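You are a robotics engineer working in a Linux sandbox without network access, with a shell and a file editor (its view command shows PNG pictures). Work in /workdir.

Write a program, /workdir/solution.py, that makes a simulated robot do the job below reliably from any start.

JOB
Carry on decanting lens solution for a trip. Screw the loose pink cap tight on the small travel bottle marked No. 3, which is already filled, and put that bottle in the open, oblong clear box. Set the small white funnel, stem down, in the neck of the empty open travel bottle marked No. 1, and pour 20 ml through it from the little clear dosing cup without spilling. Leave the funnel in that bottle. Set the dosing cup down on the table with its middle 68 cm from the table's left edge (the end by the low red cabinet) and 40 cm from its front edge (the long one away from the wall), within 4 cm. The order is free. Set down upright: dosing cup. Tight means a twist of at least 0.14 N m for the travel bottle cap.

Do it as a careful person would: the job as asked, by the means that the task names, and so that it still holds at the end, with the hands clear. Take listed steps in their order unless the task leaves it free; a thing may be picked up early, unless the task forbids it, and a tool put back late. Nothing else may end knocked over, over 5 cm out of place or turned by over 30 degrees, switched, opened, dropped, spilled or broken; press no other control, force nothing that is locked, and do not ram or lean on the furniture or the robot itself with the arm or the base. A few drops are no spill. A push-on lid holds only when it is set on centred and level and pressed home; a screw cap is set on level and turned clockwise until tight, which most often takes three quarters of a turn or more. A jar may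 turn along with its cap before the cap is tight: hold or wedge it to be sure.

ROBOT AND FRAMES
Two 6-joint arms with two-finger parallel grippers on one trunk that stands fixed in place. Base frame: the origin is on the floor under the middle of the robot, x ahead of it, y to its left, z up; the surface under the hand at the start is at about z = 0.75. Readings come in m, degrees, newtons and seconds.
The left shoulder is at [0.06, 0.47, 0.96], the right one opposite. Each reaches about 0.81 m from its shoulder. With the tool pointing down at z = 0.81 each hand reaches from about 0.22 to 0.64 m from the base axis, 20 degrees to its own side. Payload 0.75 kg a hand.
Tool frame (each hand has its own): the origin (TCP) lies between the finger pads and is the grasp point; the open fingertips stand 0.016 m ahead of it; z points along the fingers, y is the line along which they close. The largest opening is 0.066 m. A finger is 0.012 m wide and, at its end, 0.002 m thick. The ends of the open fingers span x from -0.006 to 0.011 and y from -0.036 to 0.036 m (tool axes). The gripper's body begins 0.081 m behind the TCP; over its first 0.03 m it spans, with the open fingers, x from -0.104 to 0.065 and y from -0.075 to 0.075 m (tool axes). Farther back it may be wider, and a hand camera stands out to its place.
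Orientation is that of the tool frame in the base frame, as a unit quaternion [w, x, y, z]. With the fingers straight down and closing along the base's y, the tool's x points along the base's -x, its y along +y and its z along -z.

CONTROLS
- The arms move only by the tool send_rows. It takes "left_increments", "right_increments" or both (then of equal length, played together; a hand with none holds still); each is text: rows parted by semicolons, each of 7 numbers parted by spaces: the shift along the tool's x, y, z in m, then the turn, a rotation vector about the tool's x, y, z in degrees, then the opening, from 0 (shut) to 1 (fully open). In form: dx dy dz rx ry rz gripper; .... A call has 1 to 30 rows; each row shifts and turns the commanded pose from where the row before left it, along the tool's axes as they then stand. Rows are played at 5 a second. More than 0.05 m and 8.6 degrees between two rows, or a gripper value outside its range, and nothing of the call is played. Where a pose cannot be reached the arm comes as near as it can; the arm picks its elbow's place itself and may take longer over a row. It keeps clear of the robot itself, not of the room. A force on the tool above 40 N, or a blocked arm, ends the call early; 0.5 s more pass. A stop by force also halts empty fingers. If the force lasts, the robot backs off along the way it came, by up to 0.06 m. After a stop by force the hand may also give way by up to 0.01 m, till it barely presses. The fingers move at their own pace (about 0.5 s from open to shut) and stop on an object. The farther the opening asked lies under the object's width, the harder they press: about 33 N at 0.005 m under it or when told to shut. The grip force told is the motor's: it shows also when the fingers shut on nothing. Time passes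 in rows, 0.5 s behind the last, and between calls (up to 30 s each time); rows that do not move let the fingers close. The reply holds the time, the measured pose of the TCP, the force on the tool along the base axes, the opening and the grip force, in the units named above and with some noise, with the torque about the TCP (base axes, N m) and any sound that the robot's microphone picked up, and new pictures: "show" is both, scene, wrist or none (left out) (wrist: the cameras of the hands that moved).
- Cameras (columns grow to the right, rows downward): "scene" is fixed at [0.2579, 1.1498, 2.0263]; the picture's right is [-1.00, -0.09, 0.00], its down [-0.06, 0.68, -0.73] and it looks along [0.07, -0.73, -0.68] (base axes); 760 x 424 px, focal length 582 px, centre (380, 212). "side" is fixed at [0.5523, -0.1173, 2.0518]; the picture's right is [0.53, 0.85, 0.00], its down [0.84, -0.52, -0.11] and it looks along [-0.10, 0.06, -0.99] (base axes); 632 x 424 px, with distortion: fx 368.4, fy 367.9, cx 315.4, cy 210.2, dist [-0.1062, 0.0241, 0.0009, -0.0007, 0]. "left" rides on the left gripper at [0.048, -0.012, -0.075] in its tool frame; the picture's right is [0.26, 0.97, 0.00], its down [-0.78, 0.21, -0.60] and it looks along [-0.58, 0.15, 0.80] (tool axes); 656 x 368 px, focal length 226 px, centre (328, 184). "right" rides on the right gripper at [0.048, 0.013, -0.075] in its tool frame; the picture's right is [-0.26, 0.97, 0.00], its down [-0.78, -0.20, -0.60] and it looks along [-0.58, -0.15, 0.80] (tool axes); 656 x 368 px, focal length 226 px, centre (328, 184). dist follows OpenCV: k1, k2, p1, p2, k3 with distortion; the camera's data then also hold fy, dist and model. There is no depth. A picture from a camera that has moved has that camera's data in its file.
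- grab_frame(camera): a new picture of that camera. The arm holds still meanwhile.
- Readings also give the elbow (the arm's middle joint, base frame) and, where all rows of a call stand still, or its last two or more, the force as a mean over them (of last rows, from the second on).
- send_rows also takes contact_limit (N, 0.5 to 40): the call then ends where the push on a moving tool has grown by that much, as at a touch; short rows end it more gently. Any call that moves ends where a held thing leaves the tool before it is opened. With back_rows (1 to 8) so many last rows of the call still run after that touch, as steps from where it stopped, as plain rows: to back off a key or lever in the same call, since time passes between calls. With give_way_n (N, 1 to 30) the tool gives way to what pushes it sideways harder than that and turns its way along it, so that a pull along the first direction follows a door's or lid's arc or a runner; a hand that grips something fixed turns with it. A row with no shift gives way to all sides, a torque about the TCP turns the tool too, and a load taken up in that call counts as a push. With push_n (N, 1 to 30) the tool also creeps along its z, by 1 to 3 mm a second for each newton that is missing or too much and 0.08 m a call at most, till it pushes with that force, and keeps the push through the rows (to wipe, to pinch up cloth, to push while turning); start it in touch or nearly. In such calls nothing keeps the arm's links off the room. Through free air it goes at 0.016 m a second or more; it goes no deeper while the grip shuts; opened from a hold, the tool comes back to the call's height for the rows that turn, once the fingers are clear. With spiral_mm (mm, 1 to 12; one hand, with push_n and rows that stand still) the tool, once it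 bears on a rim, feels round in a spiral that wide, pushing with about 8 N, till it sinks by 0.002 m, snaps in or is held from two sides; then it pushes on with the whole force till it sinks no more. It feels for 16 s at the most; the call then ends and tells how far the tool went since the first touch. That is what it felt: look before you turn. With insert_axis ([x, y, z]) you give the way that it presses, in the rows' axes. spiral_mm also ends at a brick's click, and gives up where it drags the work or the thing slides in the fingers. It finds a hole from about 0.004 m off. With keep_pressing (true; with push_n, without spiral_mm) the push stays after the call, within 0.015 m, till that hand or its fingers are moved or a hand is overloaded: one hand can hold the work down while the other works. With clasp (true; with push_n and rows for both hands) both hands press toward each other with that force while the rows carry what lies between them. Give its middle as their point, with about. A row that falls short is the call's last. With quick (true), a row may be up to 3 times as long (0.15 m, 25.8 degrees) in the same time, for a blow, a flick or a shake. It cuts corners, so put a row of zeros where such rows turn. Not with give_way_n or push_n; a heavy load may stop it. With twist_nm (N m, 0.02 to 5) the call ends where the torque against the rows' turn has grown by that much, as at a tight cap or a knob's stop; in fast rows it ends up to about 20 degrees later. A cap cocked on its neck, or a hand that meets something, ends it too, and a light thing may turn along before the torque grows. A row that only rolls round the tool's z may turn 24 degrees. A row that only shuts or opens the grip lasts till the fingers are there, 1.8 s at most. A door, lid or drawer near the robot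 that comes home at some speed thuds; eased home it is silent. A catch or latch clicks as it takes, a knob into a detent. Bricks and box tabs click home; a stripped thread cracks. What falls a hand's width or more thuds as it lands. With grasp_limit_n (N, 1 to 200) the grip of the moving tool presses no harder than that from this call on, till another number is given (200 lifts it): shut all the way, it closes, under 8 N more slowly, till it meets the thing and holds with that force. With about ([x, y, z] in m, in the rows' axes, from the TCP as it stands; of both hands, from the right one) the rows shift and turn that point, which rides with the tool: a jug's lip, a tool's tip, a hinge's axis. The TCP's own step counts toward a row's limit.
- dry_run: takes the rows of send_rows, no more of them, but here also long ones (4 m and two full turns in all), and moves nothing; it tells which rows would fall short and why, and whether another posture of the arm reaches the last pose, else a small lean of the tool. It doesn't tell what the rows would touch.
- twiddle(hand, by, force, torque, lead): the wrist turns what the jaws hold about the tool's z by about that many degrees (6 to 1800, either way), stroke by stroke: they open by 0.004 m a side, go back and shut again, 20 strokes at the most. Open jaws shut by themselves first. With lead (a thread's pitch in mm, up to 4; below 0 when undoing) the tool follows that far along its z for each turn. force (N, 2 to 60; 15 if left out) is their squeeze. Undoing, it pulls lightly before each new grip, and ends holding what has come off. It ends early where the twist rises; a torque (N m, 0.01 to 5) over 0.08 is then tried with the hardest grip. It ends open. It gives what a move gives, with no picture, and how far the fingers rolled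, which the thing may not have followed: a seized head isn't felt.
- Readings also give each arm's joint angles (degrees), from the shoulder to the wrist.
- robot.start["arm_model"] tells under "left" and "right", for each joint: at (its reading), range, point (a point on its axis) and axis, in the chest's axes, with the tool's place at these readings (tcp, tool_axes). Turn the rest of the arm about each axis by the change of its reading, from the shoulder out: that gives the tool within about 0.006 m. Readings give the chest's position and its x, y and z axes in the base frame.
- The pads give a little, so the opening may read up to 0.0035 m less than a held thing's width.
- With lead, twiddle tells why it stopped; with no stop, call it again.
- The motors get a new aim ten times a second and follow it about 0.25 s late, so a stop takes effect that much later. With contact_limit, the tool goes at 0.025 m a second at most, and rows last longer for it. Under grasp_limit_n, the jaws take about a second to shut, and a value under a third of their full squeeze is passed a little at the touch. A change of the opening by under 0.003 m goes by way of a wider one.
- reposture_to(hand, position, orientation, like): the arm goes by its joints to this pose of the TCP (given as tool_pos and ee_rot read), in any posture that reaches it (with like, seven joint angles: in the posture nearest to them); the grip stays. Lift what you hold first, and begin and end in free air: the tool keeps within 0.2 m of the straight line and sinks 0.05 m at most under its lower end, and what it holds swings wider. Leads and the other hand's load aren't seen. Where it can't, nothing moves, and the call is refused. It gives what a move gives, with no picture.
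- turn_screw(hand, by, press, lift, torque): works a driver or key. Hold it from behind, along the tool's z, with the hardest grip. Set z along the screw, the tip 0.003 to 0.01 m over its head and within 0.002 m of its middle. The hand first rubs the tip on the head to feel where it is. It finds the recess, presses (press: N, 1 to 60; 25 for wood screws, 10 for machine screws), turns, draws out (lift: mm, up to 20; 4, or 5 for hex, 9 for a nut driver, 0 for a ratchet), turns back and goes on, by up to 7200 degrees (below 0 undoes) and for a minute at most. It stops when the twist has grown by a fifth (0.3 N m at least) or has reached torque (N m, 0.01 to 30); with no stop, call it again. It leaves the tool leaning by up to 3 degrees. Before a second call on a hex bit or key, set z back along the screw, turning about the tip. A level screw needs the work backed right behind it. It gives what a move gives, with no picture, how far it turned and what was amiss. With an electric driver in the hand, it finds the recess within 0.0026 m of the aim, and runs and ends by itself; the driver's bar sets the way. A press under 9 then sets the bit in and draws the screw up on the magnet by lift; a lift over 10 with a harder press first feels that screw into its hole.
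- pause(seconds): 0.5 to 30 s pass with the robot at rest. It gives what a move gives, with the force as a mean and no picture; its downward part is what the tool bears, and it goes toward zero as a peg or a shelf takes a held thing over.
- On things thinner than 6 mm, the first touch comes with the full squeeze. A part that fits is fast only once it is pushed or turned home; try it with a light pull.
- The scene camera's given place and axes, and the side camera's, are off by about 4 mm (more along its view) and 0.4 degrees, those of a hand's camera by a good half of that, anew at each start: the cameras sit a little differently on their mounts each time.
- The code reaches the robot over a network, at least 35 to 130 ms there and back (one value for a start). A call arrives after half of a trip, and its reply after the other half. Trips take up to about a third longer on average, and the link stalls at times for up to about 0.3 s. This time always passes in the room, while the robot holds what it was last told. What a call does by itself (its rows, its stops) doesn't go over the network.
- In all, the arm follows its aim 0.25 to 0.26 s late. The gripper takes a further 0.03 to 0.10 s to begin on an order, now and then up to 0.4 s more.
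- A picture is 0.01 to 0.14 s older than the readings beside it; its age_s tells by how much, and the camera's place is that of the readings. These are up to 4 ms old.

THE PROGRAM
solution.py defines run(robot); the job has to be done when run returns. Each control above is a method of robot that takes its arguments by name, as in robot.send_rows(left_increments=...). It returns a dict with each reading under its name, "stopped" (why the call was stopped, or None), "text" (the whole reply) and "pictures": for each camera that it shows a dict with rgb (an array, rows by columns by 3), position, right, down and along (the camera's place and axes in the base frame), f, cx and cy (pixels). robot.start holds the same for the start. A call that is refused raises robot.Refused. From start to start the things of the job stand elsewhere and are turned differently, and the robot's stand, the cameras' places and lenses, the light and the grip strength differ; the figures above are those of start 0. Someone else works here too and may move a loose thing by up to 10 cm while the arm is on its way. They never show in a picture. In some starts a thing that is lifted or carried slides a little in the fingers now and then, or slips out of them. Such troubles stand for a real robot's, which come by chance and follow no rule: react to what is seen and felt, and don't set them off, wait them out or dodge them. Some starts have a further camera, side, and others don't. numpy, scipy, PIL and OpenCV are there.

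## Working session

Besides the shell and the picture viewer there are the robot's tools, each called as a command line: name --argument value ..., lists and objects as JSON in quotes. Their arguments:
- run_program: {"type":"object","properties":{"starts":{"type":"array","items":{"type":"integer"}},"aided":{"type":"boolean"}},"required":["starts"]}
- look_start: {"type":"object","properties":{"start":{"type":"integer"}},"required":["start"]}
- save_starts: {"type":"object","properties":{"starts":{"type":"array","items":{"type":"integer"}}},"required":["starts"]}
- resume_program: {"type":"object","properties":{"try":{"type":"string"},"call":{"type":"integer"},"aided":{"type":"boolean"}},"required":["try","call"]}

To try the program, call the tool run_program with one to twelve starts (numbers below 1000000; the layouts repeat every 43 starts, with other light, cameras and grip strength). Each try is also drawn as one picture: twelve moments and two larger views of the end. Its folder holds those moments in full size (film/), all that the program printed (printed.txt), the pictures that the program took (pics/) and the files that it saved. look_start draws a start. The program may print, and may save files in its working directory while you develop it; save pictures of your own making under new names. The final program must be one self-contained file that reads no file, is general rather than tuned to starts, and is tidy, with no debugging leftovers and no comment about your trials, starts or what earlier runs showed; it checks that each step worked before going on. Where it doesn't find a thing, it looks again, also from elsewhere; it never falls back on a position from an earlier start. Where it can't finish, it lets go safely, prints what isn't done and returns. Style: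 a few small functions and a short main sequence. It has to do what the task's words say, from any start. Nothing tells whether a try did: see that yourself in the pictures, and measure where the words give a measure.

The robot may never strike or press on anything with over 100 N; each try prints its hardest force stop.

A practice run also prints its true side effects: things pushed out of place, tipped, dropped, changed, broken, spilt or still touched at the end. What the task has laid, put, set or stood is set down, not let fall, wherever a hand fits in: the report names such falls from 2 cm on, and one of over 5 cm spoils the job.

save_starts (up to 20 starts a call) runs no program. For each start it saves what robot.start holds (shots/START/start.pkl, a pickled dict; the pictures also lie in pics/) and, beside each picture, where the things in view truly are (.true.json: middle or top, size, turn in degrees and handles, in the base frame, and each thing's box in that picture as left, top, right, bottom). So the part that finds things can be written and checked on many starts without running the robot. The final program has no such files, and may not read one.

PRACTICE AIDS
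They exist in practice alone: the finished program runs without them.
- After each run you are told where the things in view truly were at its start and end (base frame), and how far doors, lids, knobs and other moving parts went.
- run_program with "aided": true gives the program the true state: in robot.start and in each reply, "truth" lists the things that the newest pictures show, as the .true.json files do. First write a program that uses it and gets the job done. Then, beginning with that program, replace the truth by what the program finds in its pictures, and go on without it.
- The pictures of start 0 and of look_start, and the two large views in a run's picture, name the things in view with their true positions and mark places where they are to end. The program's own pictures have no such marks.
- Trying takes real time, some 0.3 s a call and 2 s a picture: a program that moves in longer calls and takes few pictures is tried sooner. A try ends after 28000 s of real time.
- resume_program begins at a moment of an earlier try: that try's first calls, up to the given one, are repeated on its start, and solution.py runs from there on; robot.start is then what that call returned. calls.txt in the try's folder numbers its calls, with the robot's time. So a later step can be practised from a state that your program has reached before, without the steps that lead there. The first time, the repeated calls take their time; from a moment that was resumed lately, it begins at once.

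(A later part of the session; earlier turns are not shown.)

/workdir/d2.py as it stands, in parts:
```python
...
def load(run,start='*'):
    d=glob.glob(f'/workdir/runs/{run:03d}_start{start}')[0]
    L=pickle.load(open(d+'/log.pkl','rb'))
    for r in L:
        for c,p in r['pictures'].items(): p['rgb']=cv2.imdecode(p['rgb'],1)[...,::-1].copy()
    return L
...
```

```bash
cd /workdir; cat > moves.py <<'E'
import pickle,glob,sys,numpy as np
def moves(d):
    L=pickle.load(open(d+'/log.pkl','rb')); last={}; out=[]
    for i,r in enumerate(L):
        if not r.get('pictures'): continue
        for t in r.get('truth') or []:
            if 'centre' not in t: continue
            c=np.array(t['centre']); olds=last.setdefault(t['name'],[])
            if not olds or (t['name']=='travel bottle' and len(olds)<2 and np.linalg.norm(olds[0][0]-c)>0.05): olds.append([c,i]); continue
            o=min(olds,key=lambda o:np.linalg.norm(o[0]-c))
            near=min(np.linalg.norm(np.array(x[s+'_tool_pos'])-o[0]) for x in L[o[1]:i+1] for s in('left','right') if s+'_tool_pos' in x)
            if np.linalg.norm(o[0]-c)>0.006 and near>0.06: out.append(f"{t['name']} {o[0]}->{c} calls {o[1]}..{i} t={r.get('t',0):.0f} near {near:.2f}")
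            o[:]=c,i
    return len(L),out
for d in sorted(glob.glob('runs/'+(sys.argv[1] if len(sys.argv)>1 else '0')+'*')):
    try: n,out=moves(d)
    except Exception as e: continue
    if out or len(sys.argv)>1: print(d,n,out)
E
python3 moves.py; ls runs | tr '\n' ' '
```

```text
runs/005_start0 83 ['travel bottle cap [0.33  0.19  0.761]->[0.83  0.03  0.761] calls 55..55 t=79 near 0.23', 'travel bottle cap [0.83  0.03  0.761]->[0.33  0.19  0.761] calls 55..57 t=81 near 0.42', 'travel bottle cap [0.33  0.19  0.761]->[0.83  0.03  0.761] calls 57..57 t=81 near 0.15', 'travel bottle cap [0.83  0.03  0.761]->[0.33  0.19  0.761] calls 57..59 t=82 near 0.42', 'travel bottle cap [0.33  0.19  0.761]->[0.83  0.03  0.761] calls 59..59 t=82 near 0.13', 'travel bottle cap [0.83  0.03  0.761]->[0.33  0.19  0.761] calls 59..61 t=84 near 0.44', 'travel bottle cap [0.33  0.19  0.761]->[0.83  0.03  0.761] calls 63..63 t=87 near 0.27', 'travel bottle cap [0.83  0.03  0.761]->[0.33  0.19  0.761] calls 63..68 t=92 near 0.41', 'travel bottle cap [0.33  0.19  0.761]->[0.83  0.03  0.761] calls 68..68 t=92 near 0.23', 'travel bottle cap [0.83  0.03  0.761]->[0.33  0.19  0.761] calls 68..70 t=93 near 0.41', 'travel bottle cap [0.33  0.19  0.761]->[0.83  0.03  0.761] calls 70..70 t=93 near 0.22', 'travel bottle cap [0.83  0.03  0.761]->[0.33  0.19  0.761] calls 70..72 t=95 near 0.43', 'travel bottle cap [0.33  0.19  0.761]->[0.83  0.03  0.761] calls 72..72 t=95 near 0.20', 'travel bottle cap [0.83  0.03  0.761]->[0.33  0.19  0.761] calls 72..74 t=96 near 0.46', 'travel bottle cap [0.33  0.19  0.761]->[0.83  0.03  0.761] calls 76..76 t=98 near 0.20', 'travel bottle cap [0.83  0.03  0.761]->[0.33  0.19  0.761] calls 76..79 t=101 near 0.45', 'travel bottle cap [0.33  0.19  0.761]->[0.83  0.03  0.761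] calls 79..79 t=101 near 0.20', 'travel bottle cap [0.83  0.03  0.761]->[0.33  0.19  0.761] calls 79..81 t=102 near 0.45', 'travel bottle cap [0.33  0.19  0.761]->[0.83  0.03  0.761] calls 81..81 t=102 near 0.20', 'travel bottle cap [0.83  0.03  0.761]->[0.33  0.19  0.761] calls 81..82 t=102 near 0.45', 'travel bottle cap [0.33  0.19  0.761]->[0.83  0.03  0.761] calls 82..82 t=102 near 0.20']
runs/005_start2 85 ['travel bottle cap [0.33  0.19  0.761]->[ 0.896 -0.408  0.823] calls 7..7 t=8 near 0.28', 'travel bottle cap [ 0.896 -0.408  0.823]->[0.33  0.19  0.761] calls 7..9 t=12 near 0.43', 'travel bottle cap [0.33  0.19  0.761]->[ 0.896 -0.408  0.823] calls 9..9 t=12 near 0.28', 'travel bottle [ 0.404 -0.084  0.79 ]->[ 0.896 -0.408  0.79 ] calls 9..9 t=12 near 0.27', 'travel bottle [0.449 0.245 0.79 ]->[ 0.404 -0.084  0.79 ] calls 11..11 t=18 near 0.29', 'travel bottle cap [ 0.896 -0.408  0.823]->[0.33  0.19  0.761] calls 9..11 t=18 near 0.43', 'travel bottle cap [0.33  0.19  0.761]->[ 0.896 -0.408  0.823] calls 11..11 t=18 near 0.28', 'travel bottle [ 0.404 -0.084  0.79 ]->[0.449 0.245 0.79 ] calls 11..13 t=22 near 0.25', 'travel bottle [0.449 0.245 0.79 ]->[ 0.404 -0.084  0.79 ] calls 13..13 t=22 near 0.29', 'travel bottle cap [ 0.896 -0.408  0.823]->[0.33  0.19  0.761] calls 11..13 t=22 near 0.44', 'travel bottle [ 0.404 -0.084  0.79 ]->[0.449 0.245 0.79 ] calls 13..18 t=26 near 0.26', 'travel bottle [0.449 0.245 0.79 ]->[ 0.404 -0.084  0.79 ] calls 18..18 t=26 near 0.29', 'travel bottle [ 0.404 -0.084  0.79 ]->[0.449 0.245 0.79 ] calls 18..20 t=29 near 0.27', 'travel bottle [0.449 0.245 0.79 ]->[ 0.404 -0.084  0.79 ] calls 20..20 t=29 near 0.29', 'travel bottle [ 0.404 -0.084  0.79 ]->[0.449 0.245 0.79 ] calls 20..22 t=32 near 0.27', 'travel bottle [0.449 0.245 0.79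 ]->[ 0.404 -0.084  0.79 ] calls 22..22 t=32 near 0.29', 'travel bottle [ 0.404 -0.084  0.79 ]->[0.449 0.245 0.79 ] calls 22..24 t=36 near 0.28', 'travel bottle [0.449 0.245 0.79 ]->[ 0.404 -0.084  0.79 ] calls 24..24 t=36 near 0.29', 'travel bottle [ 0.404 -0.084  0.79 ]->[0.449 0.245 0.79 ] calls 24..26 t=39 near 0.29', 'travel bottle [0.449 0.245 0.79 ]->[ 0.404 -0.084  0.79 ] calls 26..26 t=39 near 0.29', 'travel bottle [ 0.404 -0.084  0.79 ]->[0.449 0.245 0.79 ] calls 26..28 t=42 near 0.14', 'travel bottle [0.449 0.245 0.79 ]->[ 0.404 -0.084  0.79 ] calls 28..28 t=42 near 0.29', 'travel bottle [ 0.404 -0.084  0.79 ]->[0.449 0.245 0.79 ] calls 28..33 t=46 near 0.07', 'travel bottle [0.449 0.245 0.79 ]->[ 0.404 -0.084  0.79 ] calls 33..33 t=46 near 0.29', 'travel bottle [ 0.404 -0.084  0.79 ]->[0.449 0.245 0.79 ] calls 33..35 t=48 near 0.07', 'travel bottle [0.449 0.245 0.79 ]->[ 0.404 -0.084  0.79 ] calls 35..35 t=48 near 0.29', 'travel bottle [ 0.404 -0.084  0.79 ]->[0.449 0.245 0.79 ] calls 35..37 t=50 near 0.09', 'travel bottle [0.449 0.245 0.79 ]->[ 0.404 -0.084  0.79 ] calls 37..37 t=50 near 0.29', 'travel bottle [ 0.404 -0.084  0.79 ]->[0.449 0.245 0.79 ] calls 37..39 t=52 near 0.10', 'travel bottle [0.449 0.245 0.79 ]->[ 0.404 -0.084  0.79 ] calls 39..39 t=52 near 0.29', 'travel bottle [ 0.404 -0.084  0.79 ]->[0.449 0.245 0.79 ] calls 39..42 t=56 near 0.19', 'travel bottle [0.449 0.245 0.79 ]->[ 0.404 -0.084  0.79 ] calls 42..42 t=56 near 0.26', 'travel bottle [ 0.404 -0.084  0.79 ]->[0.449 0.245 0.79 ] calls 42..44 t=58 near 0.31', 'travel bottle [0.449 0.245 0.79 ]->[ 0.404 -0.084  0.79 ] calls 44..44 t=58 near 0.17', 'travel bottle [ 0.404 -0.084  0.79 ]->[0.449 0.245 0.79 ] calls 44..49 t=63 near 0.30', 'travel bottle [0.449 0.245 0.79 ]->[ 0.404 -0.084  0.79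 ] calls 49..49 t=63 near 0.14', 'travel bottle [ 0.404 -0.084  0.79 ]->[0.449 0.245 0.79 ] calls 49..51 t=66 near 0.28', 'travel bottle [0.449 0.245 0.79 ]->[ 0.404 -0.084  0.79 ] calls 51..51 t=66 near 0.15', 'travel bottle [ 0.404 -0.084  0.79 ]->[0.449 0.245 0.79 ] calls 51..53 t=73 near 0.28', 'travel bottle [0.449 0.245 0.79 ]->[ 0.404 -0.084  0.79 ] calls 53..53 t=73 near 0.12', 'travel bottle [ 0.404 -0.084  0.79 ]->[0.449 0.245 0.79 ] calls 53..55 t=76 near 0.30', 'travel bottle [0.449 0.245 0.79 ]->[ 0.404 -0.084  0.79 ] calls 55..55 t=76 near 0.22', 'travel bottle [ 0.404 -0.084  0.79 ]->[0.449 0.245 0.79 ] calls 55..57 t=78 near 0.25', 'travel bottle [0.449 0.245 0.79 ]->[ 0.404 -0.084  0.79 ] calls 57..57 t=78 near 0.20', 'travel bottle [ 0.404 -0.084  0.79 ]->[0.449 0.245 0.79 ] calls 57..59 t=80 near 0.25', 'travel bottle [0.449 0.245 0.79 ]->[ 0.404 -0.084  0.79 ] calls 59..59 t=80 near 0.15', 'travel bottle [ 0.404 -0.084  0.79 ]->[0.449 0.245 0.79 ] calls 59..61 t=81 near 0.25', 'travel bottle [0.449 0.245 0.79 ]->[ 0.404 -0.084  0.79 ] calls 61..61 t=81 near 0.15', 'travel bottle [ 0.404 -0.084  0.79 ]->[0.449 0.245 0.79 ] calls 61..63 t=83 near 0.27', 'travel bottle [0.449 0.245 0.79 ]->[ 0.404 -0.084  0.79 ] calls 63..63 t=83 near 0.20', 'travel bottle [ 0.404 -0.084  0.79 ]->[0.449 0.245 0.79 ] calls 63..65 t=85 near 0.30', 'travel bottle [0.449 0.245 0.79 ]->[ 0.404 -0.084  0.79 ] calls 65..65 t=85 near 0.16', 'travel bottle [ 0.404 -0.084  0.79 ]->[0.449 0.245 0.79 ] calls 65..70 t=90 near 0.34', 'travel bottle [0.449 0.245 0.79 ]->[ 0.404 -0.084  0.79 ] calls 70..70 t=90 near 0.08', 'travel bottle [ 0.404 -0.084  0.79 ]->[0.449 0.245 0.79 ] calls 70..72 t=92 near 0.34', 'travel bottle [0.449 0.245 0.79 ]->[ 0.404 -0.084  0.79 ] calls 72..72 t=92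 near 0.09', 'travel bottle [ 0.404 -0.084  0.79 ]->[0.449 0.245 0.79 ] calls 72..74 t=93 near 0.34', 'travel bottle [0.449 0.245 0.79 ]->[ 0.404 -0.084  0.79 ] calls 74..74 t=93 near 0.10', 'travel bottle [ 0.404 -0.084  0.79 ]->[0.449 0.245 0.79 ] calls 74..76 t=94 near 0.34', 'travel bottle [0.449 0.245 0.79 ]->[ 0.404 -0.084  0.79 ] calls 76..76 t=94 near 0.10', 'travel bottle [ 0.404 -0.084  0.79 ]->[0.449 0.245 0.79 ] calls 76..78 t=97 near 0.34', 'travel bottle [0.449 0.245 0.79 ]->[ 0.404 -0.084  0.79 ] calls 78..78 t=97 near 0.20', 'travel bottle [ 0.404 -0.084  0.79 ]->[0.449 0.245 0.79 ] calls 78..81 t=103 near 0.21', 'travel bottle [0.449 0.245 0.79 ]->[ 0.404 -0.084  0.79 ] calls 81..81 t=103 near 0.26', 'travel bottle [ 0.404 -0.084  0.79 ]->[0.449 0.245 0.79 ] calls 81..83 t=106 near 0.20', 'travel bottle [0.449 0.245 0.79 ]->[ 0.404 -0.084  0.79 ] calls 83..83 t=106 near 0.25', 'travel bottle [ 0.404 -0.084  0.79 ]->[0.449 0.245 0.79 ] calls 83..84 t=106 near 0.20', 'travel bottle [0.449 0.245 0.79 ]->[ 0.404 -0.084  0.79 ] calls 84..84 t=106 near 0.25']
runs/008_start2 13 ['travel bottle cap [0.83  0.03  0.761]->[0.451 0.244 0.826] calls 0..1 t=77 near 0.44', 'travel bottle cap [0.83  0.03  0.761]->[0.452 0.247 0.826] calls 1..2 t=80 near 0.44', 'travel bottle cap [0.83  0.03  0.761]->[0.453 0.244 0.826] calls 2..3 t=81 near 0.44', 'travel bottle cap [0.83  0.03  0.761]->[0.453 0.244 0.826] calls 3..4 t=83 near 0.44', 'travel bottle cap [0.83  0.03  0.761]->[0.453 0.244 0.826] calls 4..5 t=84 near 0.44', 'travel bottle cap [0.83  0.03  0.761]->[0.452 0.244 0.826] calls 5..6 t=86 near 0.44', 'travel bottle cap [0.83  0.03  0.761]->[0.453 0.244 0.825] calls 6..7 t=87 near 0.44', 'travel bottle cap [0.83  0.03  0.761]->[0.453 0.243 0.825] calls 7..8 t=89 near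 0.44', 'travel bottle cap [0.83  0.03  0.761]->[0.453 0.243 0.825] calls 8..9 t=90 near 0.44', 'travel bottle cap [0.83  0.03  0.761]->[0.452 0.243 0.825] calls 9..10 t=92 near 0.44', 'travel bottle cap [0.83  0.03  0.761]->[0.453 0.243 0.824] calls 10..11 t=93 near 0.44', 'travel bottle cap [0.83  0.03  0.761]->[0.453 0.243 0.824] calls 11..12 t=94 near 0.44']
runs/009_start2 13 ['travel bottle cap [0.83  0.03  0.761]->[0.449 0.244 0.824] calls 0..4 t=102 near 0.44', 'travel bottle cap [0.83  0.03  0.761]->[0.457 0.238 0.824] calls 4..5 t=104 near 0.43', 'travel bottle cap [0.83  0.03  0.761]->[0.458 0.234 0.824] calls 5..6 t=105 near 0.43', 'travel bottle cap [0.83  0.03  0.761]->[0.457 0.232 0.824] calls 6..7 t=107 near 0.43', 'travel bottle cap [0.83  0.03  0.761]->[0.457 0.233 0.824] calls 7..8 t=109 near 0.43', 'travel bottle cap [0.83  0.03  0.761]->[0.457 0.233 0.824] calls 8..9 t=111 near 0.43', 'travel bottle cap [0.83  0.03  0.761]->[0.458 0.232 0.824] calls 9..10 t=113 near 0.43', 'travel bottle cap [0.83  0.03  0.761]->[0.457 0.23  0.824] calls 10..11 t=114 near 0.43', 'travel bottle cap [0.83  0.03  0.761]->[0.455 0.229 0.824] calls 11..12 t=116 near 0.43']
runs/010_start2 14 ['travel bottle cap [0.83  0.03  0.761]->[0.453 0.241 0.824] calls 0..5 t=103 near 0.44', 'travel bottle cap [0.83  0.03  0.761]->[0.455 0.238 0.824] calls 5..6 t=104 near 0.44', 'travel bottle cap [0.83  0.03  0.761]->[0.455 0.238 0.824] calls 6..7 t=106 near 0.44', 'travel bottle cap [0.83  0.03  0.761]->[0.456 0.236 0.824] calls 7..8 t=108 near 0.43', 'travel bottle cap [0.83  0.03  0.761]->[0.458 0.234 0.823] calls 8..9 t=110 near 0.43', 'travel bottle cap [0.83  0.03  0.761]->[0.459 0.235 0.823] calls 9..10 t=112 near 0.43', 'travel bottle cap [0.83  0.03  0.761]->[0.462 0.234 0.823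] calls 10..11 t=114 near 0.42', 'travel bottle cap [0.83  0.03  0.761]->[0.464 0.232 0.824] calls 11..12 t=115 near 0.42', 'travel bottle cap [0.83  0.03  0.761]->[0.47  0.222 0.824] calls 12..13 t=117 near 0.41']
runs/017_start0 32 ['travel bottle cap [0.33  0.19  0.761]->[0.83  0.03  0.761] calls 17..17 t=31 near 0.38', 'travel bottle cap [0.83  0.03  0.761]->[0.33  0.19  0.761] calls 17..20 t=39 near 0.44']
runs/017_start1 32 ['travel bottle cap [0.28  0.14  0.761]->[ 0.78  -0.02   0.761] calls 11..11 t=18 near 0.42', 'travel bottle cap [ 0.78  -0.02   0.761]->[0.28  0.14  0.761] calls 11..13 t=23 near 0.44', 'travel bottle cap [0.28  0.14  0.761]->[ 0.78  -0.02   0.761] calls 15..17 t=30 near 0.39', 'travel bottle cap [ 0.78  -0.02   0.761]->[0.28  0.14  0.761] calls 17..17 t=30 near 0.41', 'travel bottle cap [0.28  0.14  0.761]->[ 0.78  -0.02   0.761] calls 24..24 t=44 near 0.31', 'travel bottle cap [ 0.78  -0.02   0.761]->[0.28  0.14  0.761] calls 24..26 t=49 near 0.44', 'travel bottle cap [0.28  0.14  0.761]->[ 0.78  -0.02   0.761] calls 30..30 t=56 near 0.19']
runs/017_start13 32 ['travel bottle cap [0.33  0.09  0.761]->[ 0.83  -0.07   0.761] calls 15..17 t=30 near 0.32', 'travel bottle cap [ 0.83  -0.07   0.761]->[0.33  0.09  0.761] calls 17..20 t=38 near 0.38']
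runs/017_start16 32 ['travel bottle cap [0.33  0.09  0.761]->[ 0.83  -0.07   0.761] calls 15..17 t=28 near 0.33', 'travel bottle cap [ 0.83  -0.07   0.761]->[0.33  0.09  0.761] calls 17..17 t=28 near 0.40']
runs/017_start28 32 ['travel bottle cap [0.38  0.24  0.761]->[0.88  0.08  0.761] calls 28..28 t=52 near 0.25', 'travel bottle cap [0.88  0.08  0.761]->[0.38  0.24  0.761] calls 28..30 t=55 near 0.42', 'travel bottle cap [0.38  0.24  0.761]->[0.88  0.08  0.761] calls 30..30 t=55 near 0.31']
runs/017_start3 32 ['travel bottle cap [0.28  0.14  0.761]->[ 0.78  -0.02   0.761] calls 11..11 t=20 near 0.42', 'travel bottle cap [ 0.78  -0.02   0.761]->[0.28  0.14  0.761] calls 11..13 t=25 near 0.44', 'travel bottle cap [0.28  0.14  0.761]->[ 0.78  -0.02   0.761] calls 15..17 t=33 near 0.25', 'travel bottle cap [ 0.78  -0.02   0.761]->[0.28  0.14  0.761] calls 17..17 t=33 near 0.35', 'travel bottle cap [0.28  0.14  0.761]->[ 0.78  -0.02   0.761] calls 24..24 t=48 near 0.31', 'travel bottle cap [ 0.78  -0.02   0.761]->[0.28  0.14  0.761] calls 24..26 t=53 near 0.44', 'travel bottle cap [0.28  0.14  0.761]->[ 0.78  -0.02   0.761] calls 30..30 t=59 near 0.19']
runs/017_start31 32 ['travel bottle cap [0.33  0.09  0.761]->[ 0.83  -0.07   0.761] calls 15..17 t=32 near 0.33', 'travel bottle cap [ 0.83  -0.07   0.761]->[0.33  0.09  0.761] calls 17..17 t=32 near 0.37']
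runs/017_start4 32 ['travel bottle cap [0.28  0.19  0.761]->[0.78  0.03  0.761] calls 22..22 t=45 near 0.32', 'travel bottle cap [0.78  0.03  0.761]->[0.28  0.19  0.761] calls 22..24 t=50 near 0.43', 'travel bottle cap [0.28  0.19  0.761]->[0.78  0.03  0.761] calls 28..28 t=56 near 0.20', 'travel bottle cap [0.78  0.03  0.761]->[0.28  0.19  0.761] calls 28..30 t=58 near 0.39', 'travel bottle cap [0.28  0.19  0.761]->[0.78  0.03  0.761] calls 30..30 t=58 near 0.33']
runs/017_start5 32 ['travel bottle cap [0.28  0.14  0.761]->[ 0.78  -0.02   0.761] calls 11..11 t=19 near 0.42', 'travel bottle cap [ 0.78  -0.02   0.761]->[0.28  0.14  0.761] calls 11..13 t=24 near 0.44', 'travel bottle cap [0.28  0.14  0.761]->[ 0.78  -0.02   0.761] calls 22..22 t=41 near 0.31', 'travel bottle cap [ 0.78  -0.02   0.761]->[0.28  0.14  0.761] calls 22..24 t=46 near 0.44', 'travel bottle cap [0.28  0.14  0.761]->[ 0.78  -0.02   0.761] calls 30..30 t=55 near 0.33']
runs/017_start7 32 ['travel bottle cap [0.33  0.24  0.761]->[0.83  0.08  0.761] calls 30..30 t=57 near 0.32']
runs/022_start0 156 ['travel bottle [ 0.364 -0.045  0.79 ]->[ 0.361 -0.053  0.791] calls 37..40 t=482 near 0.09', 'travel bottle [ 0.361 -0.053  0.791]->[ 0.364 -0.046  0.79 ] calls 40..43 t=487 near 0.09']
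runs/023_start0 154 ['travel bottle [ 0.361 -0.05   0.79 ]->[ 0.357 -0.057  0.79 ] calls 18..20 t=445 near 0.09']
runs/024_start0 79 ['travel bottle [ 0.365 -0.044  0.79 ]->[ 0.375 -0.042  0.792] calls 9..11 t=438 near 0.09', 'travel bottle [ 0.375 -0.042  0.792]->[ 0.367 -0.043  0.79 ] calls 11..14 t=442 near 0.09', 'travel bottle [ 0.367 -0.043  0.79 ]->[ 0.364 -0.049  0.791] calls 20..22 t=463 near 0.09', 'travel bottle [ 0.362 -0.048  0.79 ]->[ 0.357 -0.052  0.79 ] calls 40..42 t=527 near 0.09']
003_start0 004_start0 004_start2 005_start0 005_start2 006_start2 007_start2 008_start2 009_start2 010_start2 011_start2 012_start2 013_start2 014_start2 015_start2 015_start5 016_start2 016_start5 016_start9 017_start0 017_start1 017_start11 017_start13 017_start16 017_start23 017_start28 017_start3 017_start31 017_start4 017_start5 017_start7 018_start0 018_start23 018_start3 018_start31 019_start0 019_start1 019_start2 019_start3 020_start0 020_start1 020_start2 020_start3 021_start0 022_start0 023_start0 024_start0 025_start0 026_start3 
```

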